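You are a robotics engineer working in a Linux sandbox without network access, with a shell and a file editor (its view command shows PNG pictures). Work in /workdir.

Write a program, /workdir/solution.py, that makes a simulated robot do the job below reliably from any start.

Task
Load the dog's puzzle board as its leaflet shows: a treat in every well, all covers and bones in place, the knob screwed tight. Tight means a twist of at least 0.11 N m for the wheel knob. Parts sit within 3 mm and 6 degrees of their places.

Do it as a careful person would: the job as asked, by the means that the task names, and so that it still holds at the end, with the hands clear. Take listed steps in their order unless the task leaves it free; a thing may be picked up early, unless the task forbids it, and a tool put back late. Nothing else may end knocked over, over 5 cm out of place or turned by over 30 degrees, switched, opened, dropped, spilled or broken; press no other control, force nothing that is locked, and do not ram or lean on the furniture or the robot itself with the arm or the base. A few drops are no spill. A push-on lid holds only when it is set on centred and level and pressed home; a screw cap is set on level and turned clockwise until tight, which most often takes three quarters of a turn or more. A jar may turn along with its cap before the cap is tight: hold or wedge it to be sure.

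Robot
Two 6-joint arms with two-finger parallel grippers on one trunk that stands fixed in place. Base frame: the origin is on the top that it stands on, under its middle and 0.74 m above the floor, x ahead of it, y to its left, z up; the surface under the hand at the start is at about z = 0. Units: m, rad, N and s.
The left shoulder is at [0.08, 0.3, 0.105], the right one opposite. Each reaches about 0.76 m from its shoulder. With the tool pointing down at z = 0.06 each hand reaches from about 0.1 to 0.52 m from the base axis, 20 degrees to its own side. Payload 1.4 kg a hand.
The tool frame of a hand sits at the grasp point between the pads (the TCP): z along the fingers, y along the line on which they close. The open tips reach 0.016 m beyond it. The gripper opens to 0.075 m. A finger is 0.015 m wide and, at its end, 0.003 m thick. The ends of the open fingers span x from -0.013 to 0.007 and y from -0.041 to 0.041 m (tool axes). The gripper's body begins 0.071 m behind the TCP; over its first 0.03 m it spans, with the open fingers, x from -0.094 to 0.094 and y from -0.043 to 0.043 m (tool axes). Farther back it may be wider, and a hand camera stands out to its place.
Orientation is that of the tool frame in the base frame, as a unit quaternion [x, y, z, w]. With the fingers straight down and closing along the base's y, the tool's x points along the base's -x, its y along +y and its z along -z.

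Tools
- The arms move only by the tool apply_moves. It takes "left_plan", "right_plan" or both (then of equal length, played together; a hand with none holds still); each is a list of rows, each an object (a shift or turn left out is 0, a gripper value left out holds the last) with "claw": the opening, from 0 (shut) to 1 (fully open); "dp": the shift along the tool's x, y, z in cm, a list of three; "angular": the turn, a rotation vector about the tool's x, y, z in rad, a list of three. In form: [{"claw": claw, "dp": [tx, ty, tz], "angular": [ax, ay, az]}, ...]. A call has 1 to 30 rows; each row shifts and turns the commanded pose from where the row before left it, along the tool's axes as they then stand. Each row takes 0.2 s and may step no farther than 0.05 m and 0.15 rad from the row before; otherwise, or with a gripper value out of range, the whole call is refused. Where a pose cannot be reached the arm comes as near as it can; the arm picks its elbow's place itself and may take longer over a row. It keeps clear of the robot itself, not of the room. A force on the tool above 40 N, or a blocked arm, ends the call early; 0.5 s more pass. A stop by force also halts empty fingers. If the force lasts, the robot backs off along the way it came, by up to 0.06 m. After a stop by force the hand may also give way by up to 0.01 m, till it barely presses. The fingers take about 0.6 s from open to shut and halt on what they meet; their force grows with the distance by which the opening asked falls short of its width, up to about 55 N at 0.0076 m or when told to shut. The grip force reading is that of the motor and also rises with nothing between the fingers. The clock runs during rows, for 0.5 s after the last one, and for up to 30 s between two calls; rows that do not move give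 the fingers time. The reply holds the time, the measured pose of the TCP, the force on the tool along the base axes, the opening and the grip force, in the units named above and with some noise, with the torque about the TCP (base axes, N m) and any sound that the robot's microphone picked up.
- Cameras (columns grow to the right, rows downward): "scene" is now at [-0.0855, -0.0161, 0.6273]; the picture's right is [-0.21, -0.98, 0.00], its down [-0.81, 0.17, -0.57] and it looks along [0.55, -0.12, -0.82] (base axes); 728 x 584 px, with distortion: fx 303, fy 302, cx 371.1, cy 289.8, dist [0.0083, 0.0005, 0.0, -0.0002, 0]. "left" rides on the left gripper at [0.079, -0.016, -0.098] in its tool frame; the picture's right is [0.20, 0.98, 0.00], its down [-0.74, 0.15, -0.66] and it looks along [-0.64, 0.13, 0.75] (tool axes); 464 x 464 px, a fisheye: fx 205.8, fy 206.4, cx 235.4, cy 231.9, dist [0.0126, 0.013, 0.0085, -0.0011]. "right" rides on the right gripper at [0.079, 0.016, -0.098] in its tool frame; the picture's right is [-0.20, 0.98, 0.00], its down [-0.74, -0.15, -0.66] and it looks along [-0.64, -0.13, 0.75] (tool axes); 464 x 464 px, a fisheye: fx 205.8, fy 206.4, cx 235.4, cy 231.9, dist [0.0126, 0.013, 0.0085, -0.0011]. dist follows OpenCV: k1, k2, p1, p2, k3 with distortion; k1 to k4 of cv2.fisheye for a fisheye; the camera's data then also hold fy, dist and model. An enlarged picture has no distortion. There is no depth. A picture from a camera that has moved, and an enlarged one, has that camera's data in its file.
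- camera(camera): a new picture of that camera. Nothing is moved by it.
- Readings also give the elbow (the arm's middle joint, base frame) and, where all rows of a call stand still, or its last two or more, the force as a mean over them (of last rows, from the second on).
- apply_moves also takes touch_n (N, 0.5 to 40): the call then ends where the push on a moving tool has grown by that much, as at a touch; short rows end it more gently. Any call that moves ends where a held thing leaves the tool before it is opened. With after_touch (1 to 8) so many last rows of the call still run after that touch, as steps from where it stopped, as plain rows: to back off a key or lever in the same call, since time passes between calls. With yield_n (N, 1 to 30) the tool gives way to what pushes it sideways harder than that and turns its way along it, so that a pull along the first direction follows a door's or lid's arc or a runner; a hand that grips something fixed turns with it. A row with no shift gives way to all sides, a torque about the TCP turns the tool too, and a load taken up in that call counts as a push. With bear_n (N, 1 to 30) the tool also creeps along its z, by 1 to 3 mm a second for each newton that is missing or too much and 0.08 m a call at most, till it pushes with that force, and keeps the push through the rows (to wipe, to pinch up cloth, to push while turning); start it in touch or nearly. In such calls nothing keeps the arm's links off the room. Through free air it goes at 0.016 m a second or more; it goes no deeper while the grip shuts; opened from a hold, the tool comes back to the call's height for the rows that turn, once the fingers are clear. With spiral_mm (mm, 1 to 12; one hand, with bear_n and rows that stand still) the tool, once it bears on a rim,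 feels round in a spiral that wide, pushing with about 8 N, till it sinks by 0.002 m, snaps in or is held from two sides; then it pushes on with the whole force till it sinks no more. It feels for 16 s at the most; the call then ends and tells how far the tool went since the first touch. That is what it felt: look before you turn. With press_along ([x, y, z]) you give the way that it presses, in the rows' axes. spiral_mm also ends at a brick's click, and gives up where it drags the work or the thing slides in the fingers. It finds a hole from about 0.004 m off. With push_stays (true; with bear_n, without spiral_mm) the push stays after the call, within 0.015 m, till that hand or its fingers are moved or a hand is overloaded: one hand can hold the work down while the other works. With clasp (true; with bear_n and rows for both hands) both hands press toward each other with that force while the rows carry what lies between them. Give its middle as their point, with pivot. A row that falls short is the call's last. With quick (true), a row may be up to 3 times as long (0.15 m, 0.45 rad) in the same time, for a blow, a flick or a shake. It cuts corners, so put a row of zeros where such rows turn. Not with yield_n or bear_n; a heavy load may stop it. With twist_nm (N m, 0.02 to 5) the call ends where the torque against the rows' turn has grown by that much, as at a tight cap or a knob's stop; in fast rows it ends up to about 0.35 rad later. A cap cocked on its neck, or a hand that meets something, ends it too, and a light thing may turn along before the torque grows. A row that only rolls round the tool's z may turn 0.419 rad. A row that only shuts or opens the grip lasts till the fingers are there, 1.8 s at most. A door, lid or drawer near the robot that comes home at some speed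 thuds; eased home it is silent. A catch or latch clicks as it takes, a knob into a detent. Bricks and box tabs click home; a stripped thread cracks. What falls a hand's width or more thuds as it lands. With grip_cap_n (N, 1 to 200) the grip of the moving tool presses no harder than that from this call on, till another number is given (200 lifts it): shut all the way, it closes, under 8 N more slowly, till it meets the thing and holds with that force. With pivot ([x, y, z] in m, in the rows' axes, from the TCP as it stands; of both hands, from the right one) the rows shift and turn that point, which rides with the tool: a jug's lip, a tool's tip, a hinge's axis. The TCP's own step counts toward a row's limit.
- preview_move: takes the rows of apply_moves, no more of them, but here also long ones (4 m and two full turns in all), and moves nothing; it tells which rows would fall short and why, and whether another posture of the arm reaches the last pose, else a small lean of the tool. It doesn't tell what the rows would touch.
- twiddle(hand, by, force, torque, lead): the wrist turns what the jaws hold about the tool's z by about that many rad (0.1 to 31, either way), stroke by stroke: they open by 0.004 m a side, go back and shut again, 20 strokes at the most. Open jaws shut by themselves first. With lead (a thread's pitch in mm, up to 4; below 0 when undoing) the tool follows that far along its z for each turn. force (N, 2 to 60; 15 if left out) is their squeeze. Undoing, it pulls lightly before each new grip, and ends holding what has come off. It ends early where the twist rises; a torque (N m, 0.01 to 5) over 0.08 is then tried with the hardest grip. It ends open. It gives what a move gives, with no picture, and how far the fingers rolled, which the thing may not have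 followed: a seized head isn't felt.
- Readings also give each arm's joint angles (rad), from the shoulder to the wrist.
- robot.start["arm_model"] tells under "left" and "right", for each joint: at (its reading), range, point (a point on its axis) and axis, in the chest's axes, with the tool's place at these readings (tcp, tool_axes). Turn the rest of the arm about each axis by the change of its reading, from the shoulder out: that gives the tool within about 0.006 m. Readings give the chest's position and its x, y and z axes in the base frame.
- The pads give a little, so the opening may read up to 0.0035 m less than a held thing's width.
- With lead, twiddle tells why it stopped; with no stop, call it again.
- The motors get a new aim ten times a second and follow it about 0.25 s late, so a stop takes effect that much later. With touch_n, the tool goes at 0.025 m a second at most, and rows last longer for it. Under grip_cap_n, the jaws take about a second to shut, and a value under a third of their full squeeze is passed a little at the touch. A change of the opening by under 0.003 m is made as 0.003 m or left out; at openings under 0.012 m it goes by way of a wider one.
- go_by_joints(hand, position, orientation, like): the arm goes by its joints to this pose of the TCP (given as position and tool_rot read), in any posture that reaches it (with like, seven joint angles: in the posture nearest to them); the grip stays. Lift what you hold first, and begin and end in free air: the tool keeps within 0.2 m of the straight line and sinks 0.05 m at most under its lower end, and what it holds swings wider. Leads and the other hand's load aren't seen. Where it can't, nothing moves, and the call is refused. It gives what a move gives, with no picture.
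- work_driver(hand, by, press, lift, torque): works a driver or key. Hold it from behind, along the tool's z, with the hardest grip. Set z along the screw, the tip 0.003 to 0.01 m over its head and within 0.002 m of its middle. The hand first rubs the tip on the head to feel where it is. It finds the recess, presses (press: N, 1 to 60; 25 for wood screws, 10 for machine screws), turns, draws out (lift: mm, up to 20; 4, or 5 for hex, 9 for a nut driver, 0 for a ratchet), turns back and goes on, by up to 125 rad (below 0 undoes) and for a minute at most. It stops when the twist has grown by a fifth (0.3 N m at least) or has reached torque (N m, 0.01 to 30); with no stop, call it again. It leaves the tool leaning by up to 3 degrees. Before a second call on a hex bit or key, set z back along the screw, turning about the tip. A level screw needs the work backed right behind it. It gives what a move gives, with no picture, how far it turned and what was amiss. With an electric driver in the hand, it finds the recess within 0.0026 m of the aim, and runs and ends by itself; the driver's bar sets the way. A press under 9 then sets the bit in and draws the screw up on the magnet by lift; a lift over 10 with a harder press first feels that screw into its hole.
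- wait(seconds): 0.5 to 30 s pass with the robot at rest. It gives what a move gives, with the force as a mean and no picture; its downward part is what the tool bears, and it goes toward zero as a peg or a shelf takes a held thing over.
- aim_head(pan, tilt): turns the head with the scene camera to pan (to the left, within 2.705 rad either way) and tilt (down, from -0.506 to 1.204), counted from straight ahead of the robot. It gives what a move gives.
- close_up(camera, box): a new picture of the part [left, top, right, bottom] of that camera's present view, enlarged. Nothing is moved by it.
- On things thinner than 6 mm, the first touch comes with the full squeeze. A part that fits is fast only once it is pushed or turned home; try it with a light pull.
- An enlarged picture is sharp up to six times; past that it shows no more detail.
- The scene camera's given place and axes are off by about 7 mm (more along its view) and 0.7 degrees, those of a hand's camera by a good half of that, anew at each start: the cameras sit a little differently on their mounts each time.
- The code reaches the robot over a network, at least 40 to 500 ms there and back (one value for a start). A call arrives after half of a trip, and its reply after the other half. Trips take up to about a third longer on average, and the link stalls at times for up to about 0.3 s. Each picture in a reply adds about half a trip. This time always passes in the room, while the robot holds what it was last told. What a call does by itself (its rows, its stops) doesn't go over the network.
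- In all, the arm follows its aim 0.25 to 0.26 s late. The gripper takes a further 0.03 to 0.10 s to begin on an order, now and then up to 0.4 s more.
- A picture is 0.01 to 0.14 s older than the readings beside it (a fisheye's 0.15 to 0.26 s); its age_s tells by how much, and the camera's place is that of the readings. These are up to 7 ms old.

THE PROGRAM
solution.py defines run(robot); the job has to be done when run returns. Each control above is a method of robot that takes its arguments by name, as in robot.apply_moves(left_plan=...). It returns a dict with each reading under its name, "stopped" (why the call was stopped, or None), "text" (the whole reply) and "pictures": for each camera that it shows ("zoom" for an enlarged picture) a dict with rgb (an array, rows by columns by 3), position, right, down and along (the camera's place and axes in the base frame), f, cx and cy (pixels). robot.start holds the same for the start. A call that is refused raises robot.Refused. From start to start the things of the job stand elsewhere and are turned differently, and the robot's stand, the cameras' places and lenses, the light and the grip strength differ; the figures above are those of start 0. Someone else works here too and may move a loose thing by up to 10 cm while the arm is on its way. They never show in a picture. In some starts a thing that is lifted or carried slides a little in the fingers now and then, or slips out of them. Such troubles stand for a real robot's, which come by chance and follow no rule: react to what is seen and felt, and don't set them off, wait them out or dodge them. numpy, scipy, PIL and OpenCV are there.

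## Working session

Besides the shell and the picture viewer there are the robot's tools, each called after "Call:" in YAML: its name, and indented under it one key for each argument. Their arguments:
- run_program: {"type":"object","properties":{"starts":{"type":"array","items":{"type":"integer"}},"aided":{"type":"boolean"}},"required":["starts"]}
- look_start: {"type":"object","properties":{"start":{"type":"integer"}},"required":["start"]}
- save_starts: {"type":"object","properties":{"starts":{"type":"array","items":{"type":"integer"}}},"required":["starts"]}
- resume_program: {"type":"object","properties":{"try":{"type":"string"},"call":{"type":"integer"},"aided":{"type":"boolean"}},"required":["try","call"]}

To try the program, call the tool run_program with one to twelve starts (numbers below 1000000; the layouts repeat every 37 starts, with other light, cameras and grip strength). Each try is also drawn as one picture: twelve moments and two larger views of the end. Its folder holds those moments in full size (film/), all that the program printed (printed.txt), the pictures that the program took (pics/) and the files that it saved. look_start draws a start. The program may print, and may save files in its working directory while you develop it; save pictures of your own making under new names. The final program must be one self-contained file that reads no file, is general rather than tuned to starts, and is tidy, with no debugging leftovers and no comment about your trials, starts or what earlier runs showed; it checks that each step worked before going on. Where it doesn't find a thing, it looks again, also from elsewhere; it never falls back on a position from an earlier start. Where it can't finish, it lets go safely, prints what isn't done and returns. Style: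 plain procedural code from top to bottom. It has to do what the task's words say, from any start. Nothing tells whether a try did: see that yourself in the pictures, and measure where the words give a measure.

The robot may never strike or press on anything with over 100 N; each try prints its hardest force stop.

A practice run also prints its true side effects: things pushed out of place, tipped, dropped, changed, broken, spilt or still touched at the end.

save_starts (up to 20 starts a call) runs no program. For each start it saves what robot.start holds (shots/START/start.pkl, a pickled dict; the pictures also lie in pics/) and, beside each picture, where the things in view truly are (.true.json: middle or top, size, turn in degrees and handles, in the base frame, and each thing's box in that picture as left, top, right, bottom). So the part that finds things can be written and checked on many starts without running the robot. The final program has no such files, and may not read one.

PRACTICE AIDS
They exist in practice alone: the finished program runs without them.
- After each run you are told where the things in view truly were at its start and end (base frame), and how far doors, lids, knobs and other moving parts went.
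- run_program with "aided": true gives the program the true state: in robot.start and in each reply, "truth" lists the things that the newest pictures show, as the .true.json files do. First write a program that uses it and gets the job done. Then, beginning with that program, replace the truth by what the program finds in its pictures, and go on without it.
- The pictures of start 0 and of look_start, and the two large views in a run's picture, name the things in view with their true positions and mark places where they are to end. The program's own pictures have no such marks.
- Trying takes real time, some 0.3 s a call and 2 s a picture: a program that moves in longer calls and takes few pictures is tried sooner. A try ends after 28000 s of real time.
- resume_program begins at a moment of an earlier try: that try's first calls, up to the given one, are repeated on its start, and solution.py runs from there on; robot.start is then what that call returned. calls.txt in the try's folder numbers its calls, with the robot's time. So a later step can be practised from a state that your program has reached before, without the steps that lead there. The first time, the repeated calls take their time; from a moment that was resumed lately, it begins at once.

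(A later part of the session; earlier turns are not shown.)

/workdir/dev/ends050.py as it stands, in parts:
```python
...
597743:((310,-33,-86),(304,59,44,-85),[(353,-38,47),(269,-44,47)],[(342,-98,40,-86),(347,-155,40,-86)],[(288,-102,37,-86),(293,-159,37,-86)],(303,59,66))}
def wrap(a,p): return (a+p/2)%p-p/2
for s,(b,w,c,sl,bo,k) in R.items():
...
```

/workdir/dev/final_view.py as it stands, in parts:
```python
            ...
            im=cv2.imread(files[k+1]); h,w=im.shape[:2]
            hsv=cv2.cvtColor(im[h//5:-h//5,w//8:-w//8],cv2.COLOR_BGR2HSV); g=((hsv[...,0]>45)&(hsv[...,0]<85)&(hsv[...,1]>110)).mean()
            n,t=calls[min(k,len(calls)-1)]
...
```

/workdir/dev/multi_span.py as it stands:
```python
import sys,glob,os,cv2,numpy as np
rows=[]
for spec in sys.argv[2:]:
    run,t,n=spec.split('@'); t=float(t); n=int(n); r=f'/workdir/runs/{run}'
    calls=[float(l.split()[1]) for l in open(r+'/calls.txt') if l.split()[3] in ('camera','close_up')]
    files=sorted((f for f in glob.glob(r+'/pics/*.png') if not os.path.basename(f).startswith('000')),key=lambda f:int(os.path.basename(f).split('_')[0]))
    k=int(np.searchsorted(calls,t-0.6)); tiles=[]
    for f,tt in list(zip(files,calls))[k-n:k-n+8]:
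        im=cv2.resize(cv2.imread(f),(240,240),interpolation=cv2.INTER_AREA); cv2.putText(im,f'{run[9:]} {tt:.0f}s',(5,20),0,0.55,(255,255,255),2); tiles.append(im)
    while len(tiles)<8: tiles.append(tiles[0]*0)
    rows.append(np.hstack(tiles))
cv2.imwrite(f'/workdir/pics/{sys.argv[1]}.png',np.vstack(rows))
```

Call:
run_program:
  starts: [699235,368621,780221,118498,156446,353659,688978,472779,817076,906374,392622,414243]
  aided: false

```text
start 699235: the program ran to its end; ended at 1007 s after 692 calls; force stops 0; side effects: none; picture: runs/051_start699235/film.png
truly, at the start (base frame, m): puzzle board middle [0.314, -0.098, 0.033], turned -91.0 degrees; dog treat middle [0.366, 0.154, 0.01], turned -94.0 degrees; dog treat middle [0.415, 0.178, 0.01], turned -71.0 degrees; dog treat middle [0.42, 0.233, 0.01], turned -48.0 degrees; dog treat middle [0.374, 0.264, 0.01], turned -25.0 degrees; dog treat middle [0.325, 0.24, 0.01], turned -2.0 degrees; dog treat middle [0.32, 0.186, 0.01], turned 21.0 degrees; dog treat middle [0.37, 0.209, 0.01], turned 44.0 degrees; puzzle wheel middle [0.463, -0.403, 0.011], turned -69.0 degrees; hiding cup middle [0.544, 0.228, 0.021], turned -87.0 degrees; hiding cup middle [0.088, -0.002, 0.021], turned 108.0 degrees; puzzle slider middle [0.148, -0.087, 0.014], turned -70.0 degrees; locking bone middle [0.296, -0.56, 0.011], turned 78.0 degrees; puzzle slider middle [0.239, -0.385, 0.014], turned -170.0 degrees; locking bone middle [0.234, -0.469, 0.011], turned 49.0 degrees; wheel knob middle [0.448, -0.039, 0.011], turned -40.0 degrees
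truly, at the end (base frame, m): puzzle board middle [0.314, -0.098, 0.033], turned -91.0 degrees; dog treat middle [0.27, -0.106, 0.018], turned -62.0 degrees; dog treat middle [0.338, -0.225, 0.018], turned -138.0 degrees; dog treat middle [0.338, -0.166, 0.018], turned -115.0 degrees; puzzle wheel middle [0.315, -0.006, 0.044], turned -92.0 degrees; hiding cup middle [0.355, -0.108, 0.047], turned -127.0 degrees; hiding cup middle [0.271, -0.105, 0.047], turned 107.0 degrees; puzzle slider middle [0.34, -0.166, 0.04], turned -91.0 degrees; locking bone middle [0.286, -0.224, 0.037], turned -91.0 degrees; puzzle slider middle [0.339, -0.224, 0.04], turned -90.0 degrees; locking bone middle [0.285, -0.166, 0.037], turned 89.0 degrees; wheel knob middle [0.315, -0.006, 0.066], turned 10.0 degrees

start 368621: the program ran to its end; ended at 1124 s after 738 calls; force stops 0; side effects: none; picture: runs/051_start368621/film.png
truly, at the start (base frame, m): puzzle board middle [0.293, 0.021, 0.033], turned 179.0 degrees; dog treat middle [0.324, 0.333, 0.01], turned -122.0 degrees; dog treat middle [0.379, 0.331, 0.01], turned -99.0 degrees; dog treat middle [0.408, 0.378, 0.01], turned -76.0 degrees; dog treat middle [0.382, 0.426, 0.01], turned -53.0 degrees; dog treat middle [0.327, 0.428, 0.01], turned -30.0 degrees; dog treat middle [0.298, 0.381, 0.01], turned -7.0 degrees; dog treat middle [0.353, 0.38, 0.01], turned 16.0 degrees; puzzle wheel middle [0.492, -0.188, 0.011], turned -177.0 degrees; hiding cup middle [0.358, 0.192, 0.021], turned 143.0 degrees; hiding cup middle [0.472, 0.196, 0.021], turned -107.0 degrees; puzzle slider middle [0.315, -0.208, 0.014], turned -169.0 degrees; locking bone middle [0.157, -0.233, 0.011], turned -49.0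 degrees; puzzle slider middle [0.359, -0.322, 0.014], turned 12.0 degrees; locking bone middle [0.203, -0.339, 0.011], turned -102.0 degrees; wheel knob middle [0.528, 0.007, 0.011], turned 26.0 degrees
truly, at the end (base frame, m): puzzle board middle [0.294, 0.021, 0.033], turned 179.0 degrees; puzzle wheel middle [0.385, 0.02, 0.044], turned 180.0 degrees; hiding cup middle [0.285, -0.021, 0.047], turned -168.0 degrees; hiding cup middle [0.286, 0.063, 0.047], turned -118.0 degrees; puzzle slider middle [0.226, -0.005, 0.04], turned 180.0 degrees; locking bone middle [0.169, 0.049, 0.037], turned -1.0 degrees; puzzle slider middle [0.168, -0.005, 0.04], turned -1.0 degrees; locking bone middle [0.225, 0.049, 0.037], turned 0.0 degrees; wheel knob middle [0.386, 0.02, 0.066], turned 24.0 degrees

start 780221: the program ran to its end; ended at 1176 s after 744 calls; force stops 0; side effects: none; picture: runs/051_start780221/film.png
truly, at the start (base frame, m): puzzle board middle [0.282, 0.036, 0.033], turned 72.0 degrees; dog treat middle [0.427, 0.29, 0.01], turned -94.0 degrees; dog treat middle [0.476, 0.314, 0.01], turned -71.0 degrees; dog treat middle [0.48, 0.369, 0.01], turned -48.0 degrees; dog treat middle [0.435, 0.4, 0.01], turned -25.0 degrees; dog treat middle [0.385, 0.376, 0.01], turned -2.0 degrees; dog treat middle [0.381, 0.321, 0.01], turned 21.0 degrees; dog treat middle [0.431, 0.345, 0.01], turned 44.0 degrees; puzzle wheel middle [0.495, -0.215, 0.011], turned -90.0 degrees; hiding cup middle [0.501, 0.054, 0.021], turned 104.0 degrees; hiding cup middle [0.29, -0.199, 0.021], turned 143.0 degrees; puzzle slider middle [0.084, -0.108, 0.014], turned 51.0 degrees; locking bone middle [0.359, -0.289, 0.011], turned -36.0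 degrees; puzzle slider middle [0.181, -0.267, 0.014], turned -127.0 degrees; locking bone middle [0.506, -0.345, 0.011], turned -49.0 degrees; wheel knob middle [0.503, -0.075, 0.011], turned 70.0 degrees
truly, at the end (base frame, m): puzzle board middle [0.281, 0.036, 0.033], turned 72.0 degrees; dog treat middle [0.278, 0.109, 0.018], turned 85.0 degrees; dog treat middle [0.295, 0.167, 0.018], turned -103.0 degrees; puzzle wheel middle [0.253, -0.051, 0.044], turned 72.0 degrees; hiding cup middle [0.324, 0.032, 0.047], turned 109.0 degrees; hiding cup middle [0.243, 0.058, 0.047], turned 104.0 degrees; puzzle slider middle [0.277, 0.11, 0.04], turned -108.0 degrees; locking bone middle [0.328, 0.092, 0.037], turned 72.0 degrees; puzzle slider middle [0.294, 0.165, 0.04], turned 73.0 degrees; locking bone middle [0.345, 0.148, 0.037], turned 72.0 degrees; wheel knob middle [0.253, -0.051, 0.066], turned 104.0 degrees

start 118498: the program ran to its end; ended at 1177 s after 760 calls; force stops 0; side effects: none; picture: runs/051_start118498/film.png
truly, at the start (base frame, m): puzzle board middle [0.309, 0.093, 0.033], turned -88.0 degrees; dog treat middle [0.283, 0.405, 0.01], turned -75.0 degrees; dog treat middle [0.322, 0.444, 0.01], turned -52.0 degrees; dog treat middle [0.307, 0.497, 0.01], turned -29.0 degrees; dog treat middle [0.254, 0.511, 0.01], turned -6.0 degrees; dog treat middle [0.216, 0.472, 0.01], turned 17.0 degrees; dog treat middle [0.23, 0.419, 0.01], turned 40.0 degrees; dog treat middle [0.269, 0.458, 0.01], turned 63.0 degrees; puzzle wheel middle [0.519, -0.203, 0.011], turned 136.0 degrees; hiding cup middle [0.462, 0.32, 0.021], turned 118.0 degrees; hiding cup middle [0.449, 0.068, 0.021], turned -159.0 degrees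; puzzle slider middle [0.36, -0.321, 0.014], turned -8.0 degrees; locking bone middle [0.278, -0.174, 0.011], turned -103.0 degrees; puzzle slider middle [0.242, -0.282, 0.014], turned -142.0 degrees; locking bone middle [0.047, -0.117, 0.011], turned -168.0 degrees; wheel knob middle [0.151, 0.01, 0.011], turned -37.0 degrees
truly, at the end (base frame, m): puzzle board middle [0.309, 0.093, 0.033], turned -88.0 degrees; puzzle wheel middle [0.305, 0.185, 0.044], turned -89.0 degrees; hiding cup middle [0.35, 0.086, 0.047], turned 118.0 degrees; hiding cup middle [0.267, 0.084, 0.047], turned -177.0 degrees; puzzle slider middle [0.338, 0.027, 0.04], turned 92.0 degrees; locking bone middle [0.286, -0.032, 0.037], turned -88.0 degrees; puzzle slider middle [0.34, -0.033, 0.04], turned -88.0 degrees; locking bone middle [0.285, 0.024, 0.037], turned 92.0 degrees; wheel knob middle [0.306, 0.185, 0.066], turned -34.0 degrees

start 156446: the program ran to its end; ended at 1554 s after 782 calls; force stops 0; side effects: none; picture: runs/051_start156446/film.png
truly, at the start (base frame, m): puzzle board middle [0.36, 0.01, 0.033], turned -90.0 degrees; dog treat middle [0.311, 0.275, 0.01], turned -77.0 degrees; dog treat middle [0.351, 0.312, 0.01], turned -54.0 degrees; dog treat middle [0.339, 0.366, 0.01], turned -31.0 degrees; dog treat middle [0.286, 0.382, 0.01], turned -8.0 degrees; dog treat middle [0.246, 0.344, 0.01], turned 15.0 degrees; dog treat middle [0.259, 0.291, 0.01], turned 38.0 degrees; dog treat middle [0.299, 0.328, 0.01], turned 61.0 degrees; puzzle wheel middle [0.578, -0.328, 0.011], turned -94.0 degrees; hiding cup middle [0.523, -0.088, 0.021], turned 85.0 degrees; hiding cup middle [0.516, 0.339, 0.021], turned 169.0 degrees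; puzzle slider middle [0.314, -0.334, 0.014], turned -62.0 degrees; locking bone middle [0.44, -0.224, 0.011], turned -176.0 degrees; puzzle slider middle [0.179, -0.146, 0.014], turned 60.0 degrees; locking bone middle [0.412, -0.429, 0.011], turned -35.0 degrees; wheel knob middle [0.234, -0.302, 0.011], turned 86.0 degrees
truly, at the end (base frame, m): puzzle board middle [0.36, 0.01, 0.033], turned -90.0 degrees; dog treat middle [0.317, 0.002, 0.018], turned -52.0 degrees; dog treat middle [0.386, -0.117, 0.018], turned -70.0 degrees; dog treat middle [0.386, -0.057, 0.018], turned -107.0 degrees; puzzle wheel middle [0.36, 0.103, 0.044], turned -90.0 degrees; hiding cup middle [0.319, 0.003, 0.047], turned 86.0 degrees; hiding cup middle [0.401, 0.002, 0.047], turned 130.0 degrees; puzzle slider middle [0.387, -0.116, 0.04], turned -90.0 degrees; locking bone middle [0.332, -0.058, 0.037], turned -90.0 degrees; puzzle slider middle [0.387, -0.058, 0.04], turned -90.0 degrees; locking bone middle [0.333, -0.116, 0.037], turned 90.0 degrees; wheel knob middle [0.36, 0.102, 0.066], turned 91.0 degrees

start 353659: the program ran to its end; ended at 1260 s after 638 calls; force stops 0; side effects: none; picture: runs/051_start353659/film.png
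truly, at the start (base frame, m): puzzle board middle [0.195, -0.016, 0.033], turned 104.0 degrees; dog treat middle [0.462, 0.333, 0.01], turned -64.0 degrees; dog treat middle [0.493, 0.379, 0.01], turned -41.0 degrees; dog treat middle [0.469, 0.428, 0.01], turned -18.0 degrees; dog treat middle [0.415, 0.432, 0.01], turned 5.0 degrees; dog treat middle [0.384, 0.387, 0.01], turned 28.0 degrees; dog treat middle [0.408, 0.337, 0.01], turned 51.0 degrees; dog treat middle [0.439, 0.383, 0.01], turned 74.0 degrees; puzzle wheel middle [0.511, -0.317, 0.011], turned -66.0 degrees; hiding cup middle [0.464, 0.172, 0.021], turned -74.0 degrees; hiding cup middle [0.245, 0.231, 0.021], turned 11.0 degrees; puzzle slider middle [0.424, 0.076, 0.014], turned 102.0 degrees; locking bone middle [0.241, -0.245, 0.011], turned -72.0 degrees; puzzle slider middle [0.401, -0.122, 0.014], turned -125.0 degrees; locking bone middle [0.513, 0.082, 0.011], turned 124.0 degrees; wheel knob middle [0.368, 0.006, 0.011], turned 49.0 degrees
truly, at the end (base frame, m): puzzle board middle [0.195, -0.015, 0.033], turned 104.0 degrees; puzzle wheel middle [0.217, -0.105, 0.044], turned 106.0 degrees; hiding cup middle [0.233, 0.001, 0.047], turned -72.0 degrees; hiding cup middle [0.152, -0.018, 0.047], turned 16.0 degrees; puzzle slider middle [0.153, 0.044, 0.04], turned 104.0 degrees; locking bone middle [0.205, 0.057, 0.037], turned -76.0 degrees; puzzle slider middle [0.139, 0.101, 0.04], turned 104.0 degrees; locking bone middle [0.193, 0.114, 0.037], turned 104.0 degrees; wheel knob middle [0.216, -0.105, 0.066], turned 50.0 degrees

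start 688978: the program ran to its end; ended at 1240 s after 814 calls; force stops 0; side effects: none; picture: runs/051_start688978/film.png
truly, at the start (base frame, m): puzzle board middle [0.322, -0.038, 0.033], turned -90.0 degrees; dog treat middle [0.307, 0.195, 0.01], turned -92.0 degrees; dog treat middle [0.355, 0.221, 0.01], turned -69.0 degrees; dog treat middle [0.357, 0.276, 0.01], turned -46.0 degrees; dog treat middle [0.31, 0.305, 0.01], turned -23.0 degrees; dog treat middle [0.262, 0.279, 0.01], turned 0.0 degrees; dog treat middle [0.26, 0.224, 0.01], turned 23.0 degrees; dog treat middle [0.308, 0.25, 0.01], turned 46.0 degrees; puzzle wheel middle [0.475, -0.416, 0.011], turned 99.0 degrees; hiding cup middle [0.458, 0.187, 0.021], turned 163.0 degrees; hiding cup middle [0.187, 0.082, 0.021], turned -124.0 degrees; puzzle slider middle [0.153, -0.044, 0.014], turned -144.0 degrees; locking bone middle [0.14, -0.181, 0.011], turned 108.0 degrees; puzzle slider middle [0.469, -0.014, 0.014], turned 45.0 degrees; locking bone middle [0.233, -0.28, 0.011], turned 129.0 degrees; wheel knob middle [0.478, -0.228, 0.011], turned -73.0 degrees
truly, at the end (base frame, m): puzzle board middle [0.342, -0.089, 0.033], turned -90.0 degrees; dog treat middle [0.367, -0.214, 0.018], turned -135.0 degrees; dog treat middle [0.368, -0.158, 0.018], turned 74.0 degrees; puzzle wheel middle [0.341, 0.003, 0.044], turned -90.0 degrees; hiding cup middle [0.3, -0.097, 0.047], turned 154.0 degrees; hiding cup middle [0.383, -0.098, 0.047], turned -124.0 degrees; puzzle slider middle [0.369, -0.156, 0.04], turned 90.0 degrees; locking bone middle [0.315, -0.156, 0.037], turned 90.0 degrees; puzzle slider middle [0.368, -0.215, 0.04], turned -90.0 degrees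; locking bone middle [0.315, -0.215, 0.037], turned -90.0 degrees; wheel knob middle [0.342, 0.003, 0.066], turned -71.0 degrees

start 472779: the program ran to its end; ended at 1173 s after 800 calls; force stops 0; side effects: none; picture: runs/051_start472779/film.png
truly, at the start (base frame, m): puzzle board middle [0.36, 0.26, 0.033], turned -90.0 degrees; dog treat middle [0.352, 0.527, 0.01], turned -101.0 degrees; dog treat middle [0.404, 0.545, 0.01], turned -78.0 degrees; dog treat middle [0.415, 0.599, 0.01], turned -55.0 degrees; dog treat middle [0.373, 0.635, 0.01], turned -32.0 degrees; dog treat middle [0.321, 0.617, 0.01], turned -9.0 degrees; dog treat middle [0.311, 0.563, 0.01], turned 14.0 degrees; dog treat middle [0.363, 0.581, 0.01], turned 37.0 degrees; puzzle wheel middle [0.515, -0.115, 0.011], turned -90.0 degrees; hiding cup middle [0.209, 0.135, 0.021], turned 159.0 degrees; hiding cup middle [0.504, 0.273, 0.021], turned 87.0 degrees; puzzle slider middle [0.329, -0.176, 0.014], turned -54.0 degrees; locking bone middle [0.117, -0.034, 0.011], turned 96.0 degrees; puzzle slider middle [0.523, 0.022, 0.014], turned -176.0 degrees; locking bone middle [0.402, -0.007, 0.011], turned 173.0 degrees; wheel knob middle [0.529, 0.413, 0.011], turned -115.0 degrees
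truly, at the end (base frame, m): puzzle board middle [0.36, 0.26, 0.033], turned -90.0 degrees; puzzle wheel middle [0.36, 0.352, 0.044], turned -91.0 degrees; hiding cup middle [0.402, 0.251, 0.047], turned -128.0 degrees; hiding cup middle [0.317, 0.252, 0.047], turned 87.0 degrees; puzzle slider middle [0.387, 0.193, 0.04], turned 90.0 degrees; locking bone middle [0.333, 0.192, 0.037], turned -90.0 degrees; puzzle slider middle [0.386, 0.134, 0.04], turned -92.0 degrees; locking bone middle [0.334, 0.134, 0.037], turned 90.0 degrees; wheel knob middle [0.36, 0.352, 0.066], turned -59.0 degrees

start 817076: the program ran to its end; ended at 1254 s after 725 calls; force stops 0; side effects: none; picture: runs/051_start817076/film.png
truly, at the start (base frame, m): puzzle board middle [0.338, -0.055, 0.033], turned -94.0 degrees; dog treat middle [0.298, 0.214, 0.01], turned -75.0 degrees; dog treat middle [0.337, 0.252, 0.01], turned -52.0 degrees; dog treat middle [0.322, 0.306, 0.01], turned -29.0 degrees; dog treat middle [0.269, 0.32, 0.01], turned -6.0 degrees; dog treat middle [0.23, 0.281, 0.01], turned 17.0 degrees; dog treat middle [0.244, 0.228, 0.01], turned 40.0 degrees; dog treat middle [0.283, 0.267, 0.01], turned 63.0 degrees; puzzle wheel middle [0.601, -0.372, 0.011], turned 58.0 degrees; hiding cup middle [0.483, 0.203, 0.021], turned 57.0 degrees; hiding cup middle [0.491, -0.12, 0.021], turned -17.0 degrees; puzzle slider middle [0.144, -0.146, 0.014], turned -2.0 degrees; locking bone middle [0.375, -0.386, 0.011], turned -83.0 degrees; puzzle slider middle [0.427, -0.3, 0.014], turned -156.0 degrees; locking bone middle [0.232, -0.385, 0.011], turned -7.0 degrees; wheel knob middle [0.48, -0.388, 0.011], turned 81.0 degrees
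truly, at the end (base frame, m): puzzle board middle [0.337, -0.055, 0.033], turned -94.0 degrees; dog treat middle [0.36, -0.124, 0.018], turned -159.0 degrees; dog treat middle [0.356, -0.183, 0.018], turned -114.0 degrees; puzzle wheel middle [0.342, 0.037, 0.044], turned -93.0 degrees; hiding cup middle [0.295, -0.06, 0.047], turned 31.0 degrees; hiding cup middle [0.38, -0.066, 0.047], turned -19.0 degrees; puzzle slider middle [0.36, -0.125, 0.04], turned -95.0 degrees; locking bone middle [0.305, -0.122, 0.037], turned 86.0 degrees; puzzle slider middle [0.357, -0.184, 0.04], turned -93.0 degrees; locking bone middle [0.303, -0.179, 0.037], turned 86.0 degrees; wheel knob middle [0.343, 0.036, 0.066], turned 149.0 degrees

start 906374: the program ran to its end; ended at 1342 s after 748 calls; force stops 0; side effects: none; picture: runs/051_start906374/film.png
truly, at the start (base frame, m): puzzle board middle [0.368, -0.036, 0.033], turned -92.0 degrees; dog treat middle [0.4, 0.205, 0.01], turned -90.0 degrees; dog treat middle [0.448, 0.232, 0.01], turned -67.0 degrees; dog treat middle [0.448, 0.287, 0.01], turned -44.0 degrees; dog treat middle [0.4, 0.315, 0.01], turned -21.0 degrees; dog treat middle [0.352, 0.287, 0.01], turned 2.0 degrees; dog treat middle [0.352, 0.232, 0.01], turned 25.0 degrees; dog treat middle [0.4, 0.26, 0.01], turned 48.0 degrees; puzzle wheel middle [0.545, -0.392, 0.011], turned 116.0 degrees; hiding cup middle [0.224, 0.168, 0.021], turned 105.0 degrees; hiding cup middle [0.531, 0.1, 0.021], turned -71.0 degrees; puzzle slider middle [0.224, -0.21, 0.014], turned -137.0 degrees; locking bone middle [0.205, 0.003, 0.011], turned 4.0 degrees; puzzle slider middle [0.337, -0.393, 0.014], turned 15.0 degrees; locking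 bone middle [0.266, -0.306, 0.011], turned -147.0 degrees; wheel knob middle [0.235, -0.093, 0.011], turned -90.0 degrees
truly, at the end (base frame, m): puzzle board middle [0.368, -0.036, 0.033], turned -92.0 degrees; dog treat middle [0.391, -0.104, 0.018], turned -160.0 degrees; dog treat middle [0.391, -0.164, 0.018], turned 44.0 degrees; puzzle wheel middle [0.37, 0.056, 0.044], turned -91.0 degrees; hiding cup middle [0.41, -0.046, 0.047], turned 64.0 degrees; hiding cup middle [0.326, -0.042, 0.047], turned -104.0 degrees; puzzle slider middle [0.393, -0.104, 0.04], turned 88.0 degrees; locking bone middle [0.336, -0.16, 0.037], turned 88.0 degrees; puzzle slider middle [0.391, -0.163, 0.04], turned 88.0 degrees; locking bone middle [0.338, -0.102, 0.037], turned -91.0 degrees; wheel knob middle [0.371, 0.056, 0.066], turned -92.0 degrees

start 392622: the program ran to its end; ended at 1074 s after 691 calls; force stops 0; side effects: none; picture: runs/051_start392622/film.png
truly, at the start (base frame, m): puzzle board middle [0.36, 0.16, 0.033], turned -90.0 degrees; dog treat middle [0.359, 0.432, 0.01], turned -119.0 degrees; dog treat middle [0.414, 0.432, 0.01], turned -96.0 degrees; dog treat middle [0.441, 0.48, 0.01], turned -73.0 degrees; dog treat middle [0.413, 0.528, 0.01], turned -50.0 degrees; dog treat middle [0.358, 0.527, 0.01], turned -27.0 degrees; dog treat middle [0.331, 0.479, 0.01], turned -4.0 degrees; dog treat middle [0.386, 0.48, 0.01], turned 19.0 degrees; puzzle wheel middle [0.146, -0.127, 0.011], turned 83.0 degrees; hiding cup middle [0.496, 0.259, 0.021], turned 110.0 degrees; hiding cup middle [0.54, 0.113, 0.021], turned 4.0 degrees; puzzle slider middle [0.102, 0.131, 0.014], turned 21.0 degrees; locking bone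 middle [0.507, -0.008, 0.011], turned 157.0 degrees; puzzle slider middle [0.433, -0.153, 0.014], turned 150.0 degrees; locking bone middle [0.167, 0.076, 0.011], turned 0.0 degrees; wheel knob middle [0.506, -0.178, 0.011], turned 165.0 degrees
truly, at the end (base frame, m): puzzle board middle [0.36, 0.16, 0.033], turned -90.0 degrees; puzzle wheel middle [0.36, 0.253, 0.044], turned -90.0 degrees; hiding cup middle [0.402, 0.152, 0.047], turned 99.0 degrees; hiding cup middle [0.319, 0.152, 0.047], turned 2.0 degrees; puzzle slider middle [0.387, 0.091, 0.04], turned 90.0 degrees; locking bone middle [0.334, 0.033, 0.037], turned 90.0 degrees; puzzle slider middle [0.387, 0.033, 0.04], turned -91.0 degrees; locking bone middle [0.334, 0.093, 0.037], turned -90.0 degrees; wheel knob middle [0.36, 0.252, 0.066], turned 159.0 degrees

start 414243: the program ran to its end; ended at 1325 s after 789 calls; force stops 0; side effects: none; picture: runs/051_start414243/film.png
truly, at the start (base frame, m): puzzle board middle [0.364, -0.066, 0.033], turned -90.0 degrees; dog treat middle [0.452, 0.202, 0.01], turned -69.0 degrees; dog treat middle [0.486, 0.245, 0.01], turned -46.0 degrees; dog treat middle [0.467, 0.296, 0.01], turned -23.0 degrees; dog treat middle [0.412, 0.304, 0.01], turned 0.0 degrees; dog treat middle [0.378, 0.261, 0.01], turned 23.0 degrees; dog treat middle [0.398, 0.21, 0.01], turned 46.0 degrees; dog treat middle [0.432, 0.253, 0.01], turned 69.0 degrees; puzzle wheel middle [0.229, -0.335, 0.011], turned 17.0 degrees; hiding cup middle [0.259, 0.194, 0.021], turned -96.0 degrees; hiding cup middle [0.508, -0.303, 0.021], turned 135.0 degrees; puzzle slider middle [0.212, -0.126, 0.014], turned 62.0 degrees; locking bone middle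 [0.411, -0.315, 0.011], turned 35.0 degrees; puzzle slider middle [0.286, -0.502, 0.014], turned 17.0 degrees; locking bone middle [0.401, -0.475, 0.011], turned 70.0 degrees; wheel knob middle [0.53, -0.174, 0.011], turned -160.0 degrees
truly, at the end (base frame, m): puzzle board middle [0.364, -0.066, 0.033], turned -90.0 degrees; dog treat middle [0.391, -0.192, 0.018], turned -112.0 degrees; dog treat middle [0.391, -0.132, 0.018], turned -80.0 degrees; puzzle wheel middle [0.364, 0.026, 0.044], turned -90.0 degrees; hiding cup middle [0.321, -0.074, 0.047], turned -94.0 degrees; hiding cup middle [0.406, -0.074, 0.047], turned 166.0 degrees; puzzle slider middle [0.391, -0.134, 0.04], turned -90.0 degrees; locking bone middle [0.338, -0.133, 0.037], turned 90.0 degrees; puzzle slider middle [0.391, -0.191, 0.04], turned 90.0 degrees; locking bone middle [0.337, -0.192, 0.037], turned -90.0 degrees; wheel knob middle [0.363, 0.026, 0.066], turned -157.0 degrees
```

```bash
cd /workdir && for r in runs/051*; do echo "$r: $(cat $r/printed.txt)"; done; python - <<'EOF'
src=open('dev/ends050.py').read()
new='''R={
699235:((314,-98,-91),(315,-6,44,-92),[(355,-108,47),(271,-105,47)],[(340,-166,40,-91),(339,-224,40,-90)],[(286,-224,37,-91),(285,-166,37,89)],(315,-6,66)),
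368621:((294,21,179),(385,20,44,180),[(285,-21,47),(286,63,47)],[(226,-5,40,180),(168,-5,40,-1)],[(169,49,37,-1),(225,49,37,0)],(386,20,66)),
780221:((281,36,72),(253,-51,44,72),[(324,32,47),(243,58,47)],[(277,110,40,-108),(294,165,40,73)],[(328,92,37,72),(345,148,37,72)],(253,-51,66)),
118498:((309,93,-88),(305,185,44,-89),[(350,86,47),(267,84,47)],[(338,27,40,92),(340,-33,40,-88)],[(286,-32,37,-88),(285,24,37,92)],(306,185,66)),
156446:((360,10,-90),(360,103,44,-90),[(319,3,47),(401,2,47)],[(387,-116,40,-90),(387,-58,40,-90)],[(332,-58,37,-90),(333,-116,37,90)],(360,102,66)),
353659:((195,-15,104),(217,-105,44,106),[(233,1,47),(152,-18,47)],[(153,44,40,104),(139,101,40,104)],[(205,57,37,-76),(193,114,37,104)],(216,-105,66)),
688978:((342,-89,-90),(341,3,44,-90),[(300,-97,47),(383,-98,47)],[(369,-156,40,90),(368,-215,40,-90)],[(315,-156,37,90),(315,-215,37,-90)],(342,3,66)),
472779:((360,260,-90),(360,352,44,-91),[(402,251,47),(317,252,47)],[(387,193,40,90),(386,134,40,-92)],[(333,192,37,-90),(334,134,37,90)],(360,352,66)),
817076:((337,-55,-94),(342,37,44,-93),[(295,-60,47),(380,-66,47)],[(360,-125,40,-95),(357,-184,40,-93)],[(305,-122,37,86),(303,-179,37,86)],(343,36,66)),
906374:((368,-36,-92),(370,56,44,-91),[(410,-46,47),(326,-42,47)],[(393,-104,40,88),(391,-163,40,88)],[(336,-160,37,88),(338,-102,37,-91)],(371,56,66)),
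392622:((360,160,-90),(360,253,44,-90),[(402,152,47),(319,152,47)],[(387,91,40,90),(387,33,40,-91)],[(334,33,37,90),(334,93,37,-90)],(360,252,66)),
414243:((364,-66,-90),(364,26,44,-90),[(321,-74,47),(406,-74,47)],[(391,-134,40,-90),(391,-191,40,90)],[(338,-133,37,90),(337,-192,37,-90)],(363,26,66))}
'''
exec(src[:src.index('R={')]+new+src[src.index('def wrap'):])
EOF
sed -i 's/hsv\[...,1\]>110/hsv[...,1]>80/' dev/final_view.py; python dev/final_view.py "051*"
```

```text
runs/051_start118498: 
runs/051_start156446: 
runs/051_start353659: 
runs/051_start368621: 
runs/051_start392622: 
runs/051_start414243: 
runs/051_start472779: 
runs/051_start688978: 
runs/051_start699235: 
runs/051_start780221: 
runs/051_start817076: 
runs/051_start906374: 
699235 worst mm 1.5 worst deg 1.0
368621 worst mm 1.8 worst deg 1.0
780221 worst mm 1.5 worst deg 1.0
118498 worst mm 1.9 worst deg 1.0
156446 worst mm 1.4 worst deg 0.0
353659 worst mm 2.3 worst deg 2.0
688978 worst mm 1.4 worst deg 0.0
472779 worst mm 1.1 worst deg 2.0
817076 worst mm 2.8 worst deg 1.0
906374 worst mm 1.3 worst deg 1.0
392622 worst mm 1.4 worst deg 1.0
414243 worst mm 1.4 worst deg 0.0
t118498 True surveys at 10 11 149 152 350 775w 1173w
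t156446 True surveys at 11 13 185 189 470 1162w 1546w
t353659 True surveys at 11 13 194 198 454 880w 1252w
t368621 True surveys at 9 11 162 164 372 817w 1121w
t392622 True surveys at 13 14 152 155 337 754w 1071w
t414243 True surveys at 11 12 171 174 191 489 984w 1321w
t472779 True surveys at 13 14 162 164 367 814w 1170w
t688978 True surveys at 10 11 35 36 173 175 447 891w 1237w
t699235 True surveys at 10 10 151 153 371 750w 1005w
t780221 True surveys at 10 11 162 165 330 397 794w 1173w
t817076 True surveys at 10 12 172 176 434 907w 1249w
t906374 True surveys at 11 12 176 179 444 873w 1172w 1198w 1248w 1336w
```

View /workdir/pics/treats.png

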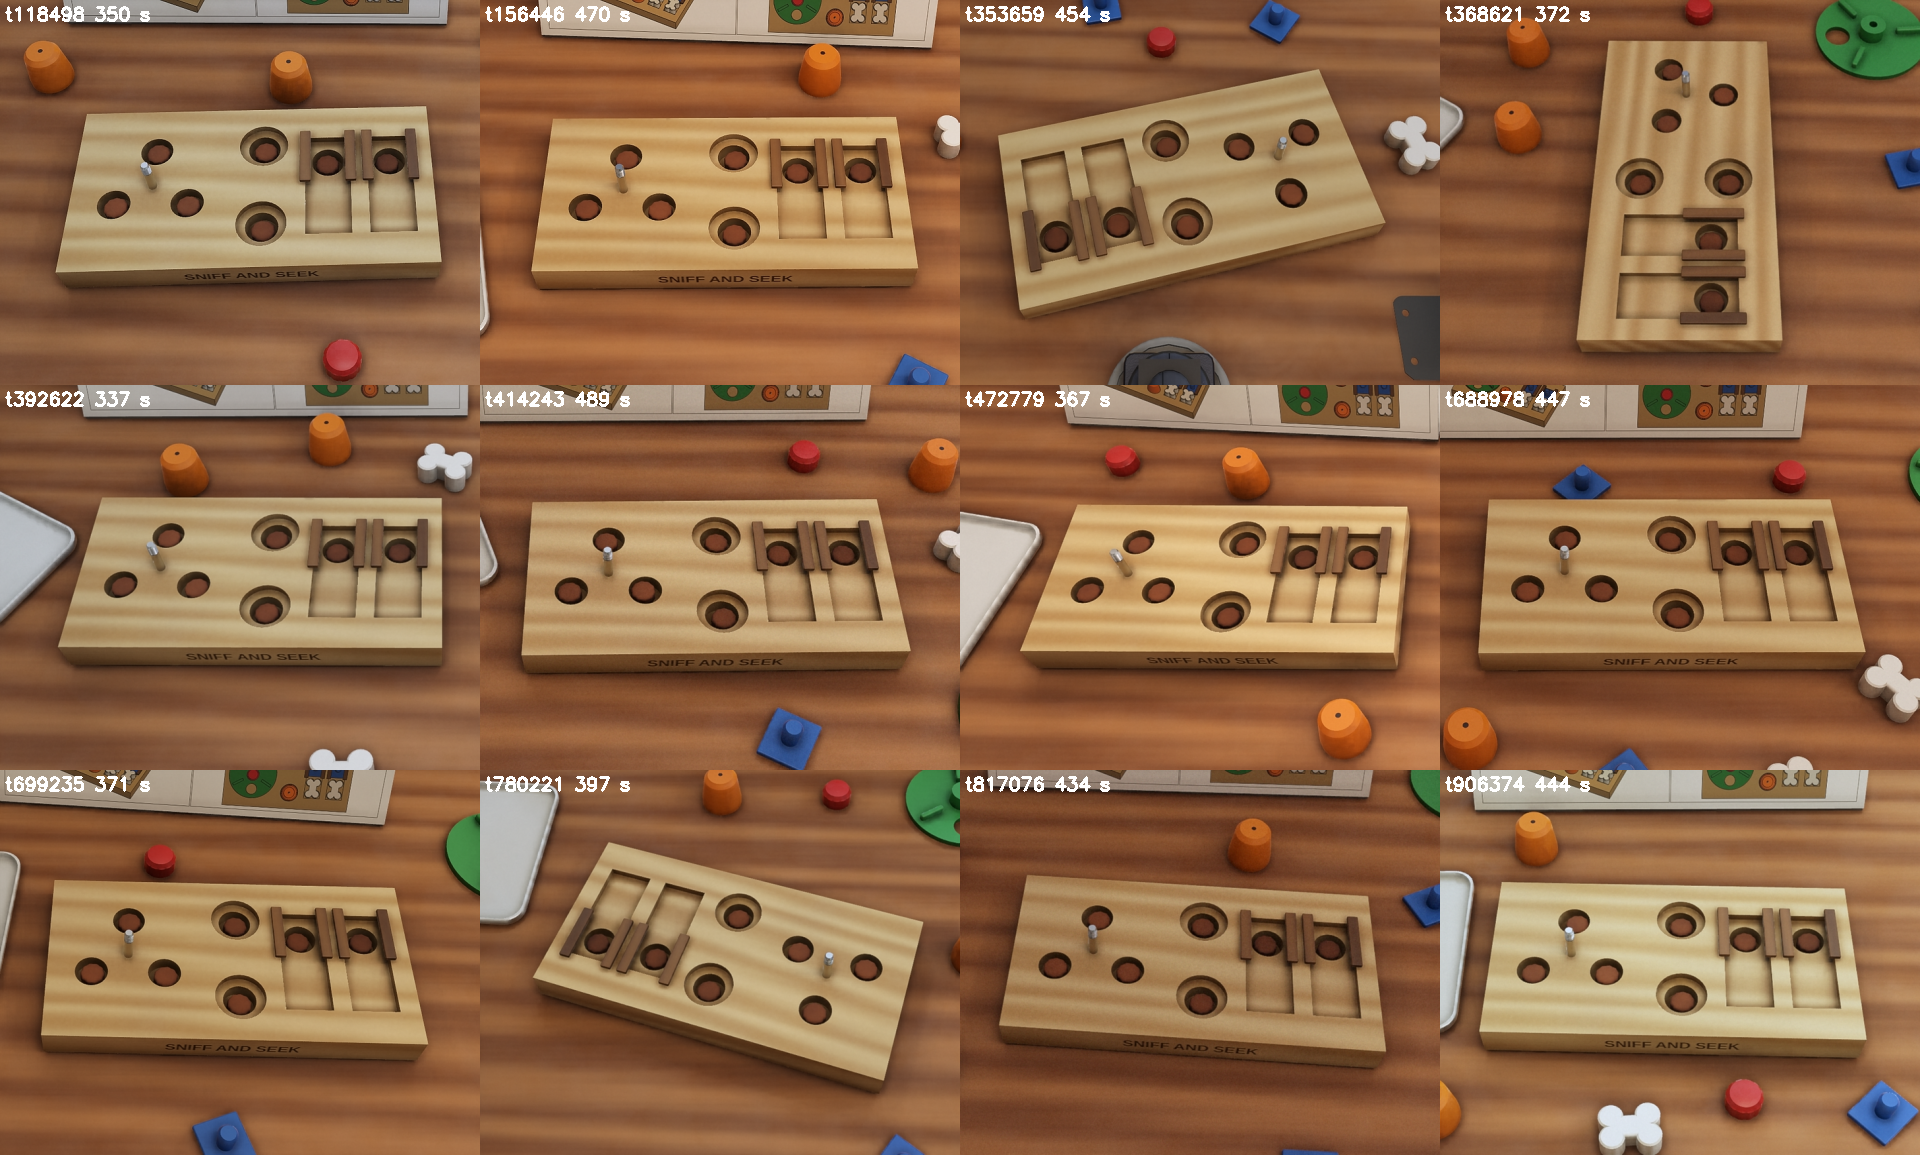

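```bash
cd /workdir && python dev/multi_span.py ev051 051_start414243@191@5 051_start688978@35@5 051_start780221@330@5 051_start906374@1172@5 051_start906374@1198@5 051_start906374@1248@5 051_start906374@1336@5
```

```text
(no output)
```

View /workdir/pics/ev051.png

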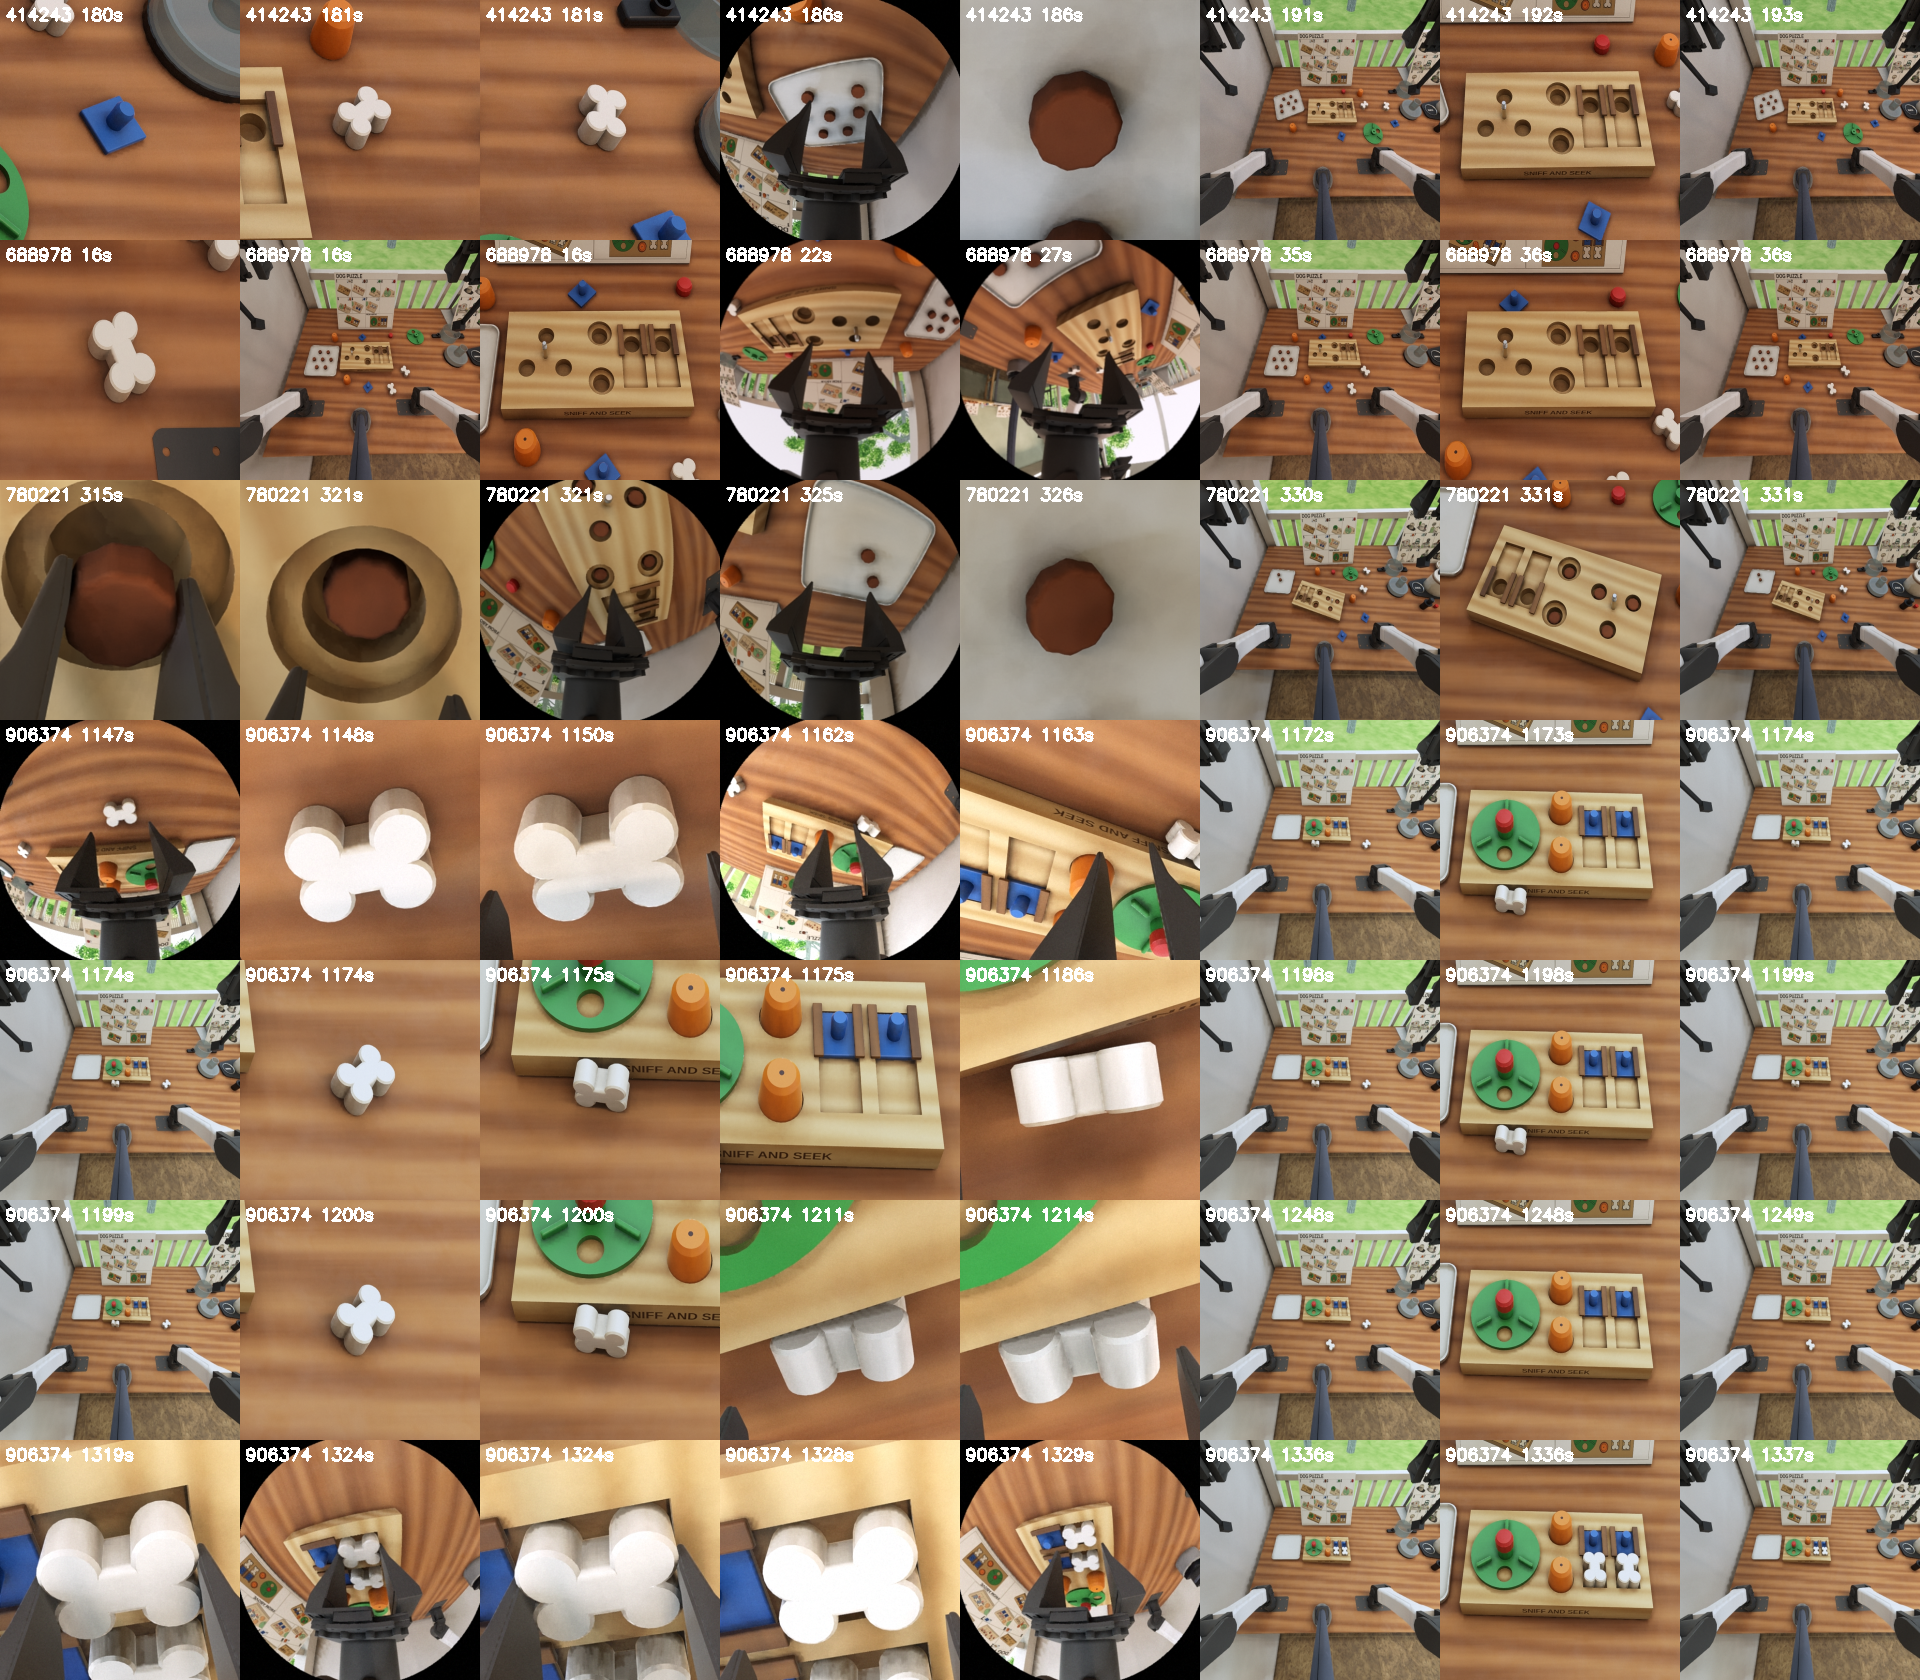

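```bash
cd /workdir && python - <<'EOF'
import glob,os,cv2,numpy as np
r='runs/051_start906374'
calls=[float(l.split()[1]) for l in open(r+'/calls.txt') if l.split()[3] in ('camera','close_up')]
files=sorted((f for f in glob.glob(r+'/pics/*.png') if not os.path.basename(f).startswith('000')),key=lambda f:int(os.path.basename(f).split('_')[0]))
sel=[(f,t) for f,t in zip(files,calls) if 'zoom' in f and (1147<t<1151 or 1255<t<1312)]
sel=sel[:1]+sel[2:4]+sel[-5:]
tiles=[]
for f,t in sel:
    im=cv2.resize(cv2.imread(f),(400,400),interpolation=cv2.INTER_AREA); cv2.putText(im,f'{t:.0f}s',(5,22),0,0.7,(0,0,255),2); tiles.append(im)
cv2.imwrite('pics/bone906.png',np.vstack([np.hstack(tiles[:4]),np.hstack(tiles[4:8])]))
EOF
cmp solution.py dev/final_050.py && cmp solution.py runs/051_start414243/solution.py && echo "same as tried"; python -m pyflakes solution.py; grep -n "import\|print(" solution.py; grep -nEi "start [0-9]|trial|debug|truth|open\(" solution.py; sed -n 1,14p solution.py
```

```text
same as tried
11:from contextlib import suppress
13:import cv2
14:import numpy as np
15:from scipy import ndimage
16:from scipy.optimize import least_squares
17:from scipy.spatial.transform import Rotation
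2252:        print(f'Not done: {", ".join(undone)} ({trouble}).')
"""Loads the dog's puzzle board in the leaflet's order: treats, wheel, knob, cups, sliders, bones.

The head camera finds the board and the parts. Each arm learns the error of its own readings
by looking at the board. Every part is measured with the hand camera before it is gripped,
again in the fingers above its place, and once more after it has been let go.

Poses are 4 x 4 matrices, lengths are in m. The board's frame lies in the middle of its top,
x from the wheel to the sliders, y the way the sliders are pushed. A part's frame lies in the
middle of its underside.
"""
from contextlib import suppress

import cv2
import numpy as np
python3.13: No module named pyflakes
```

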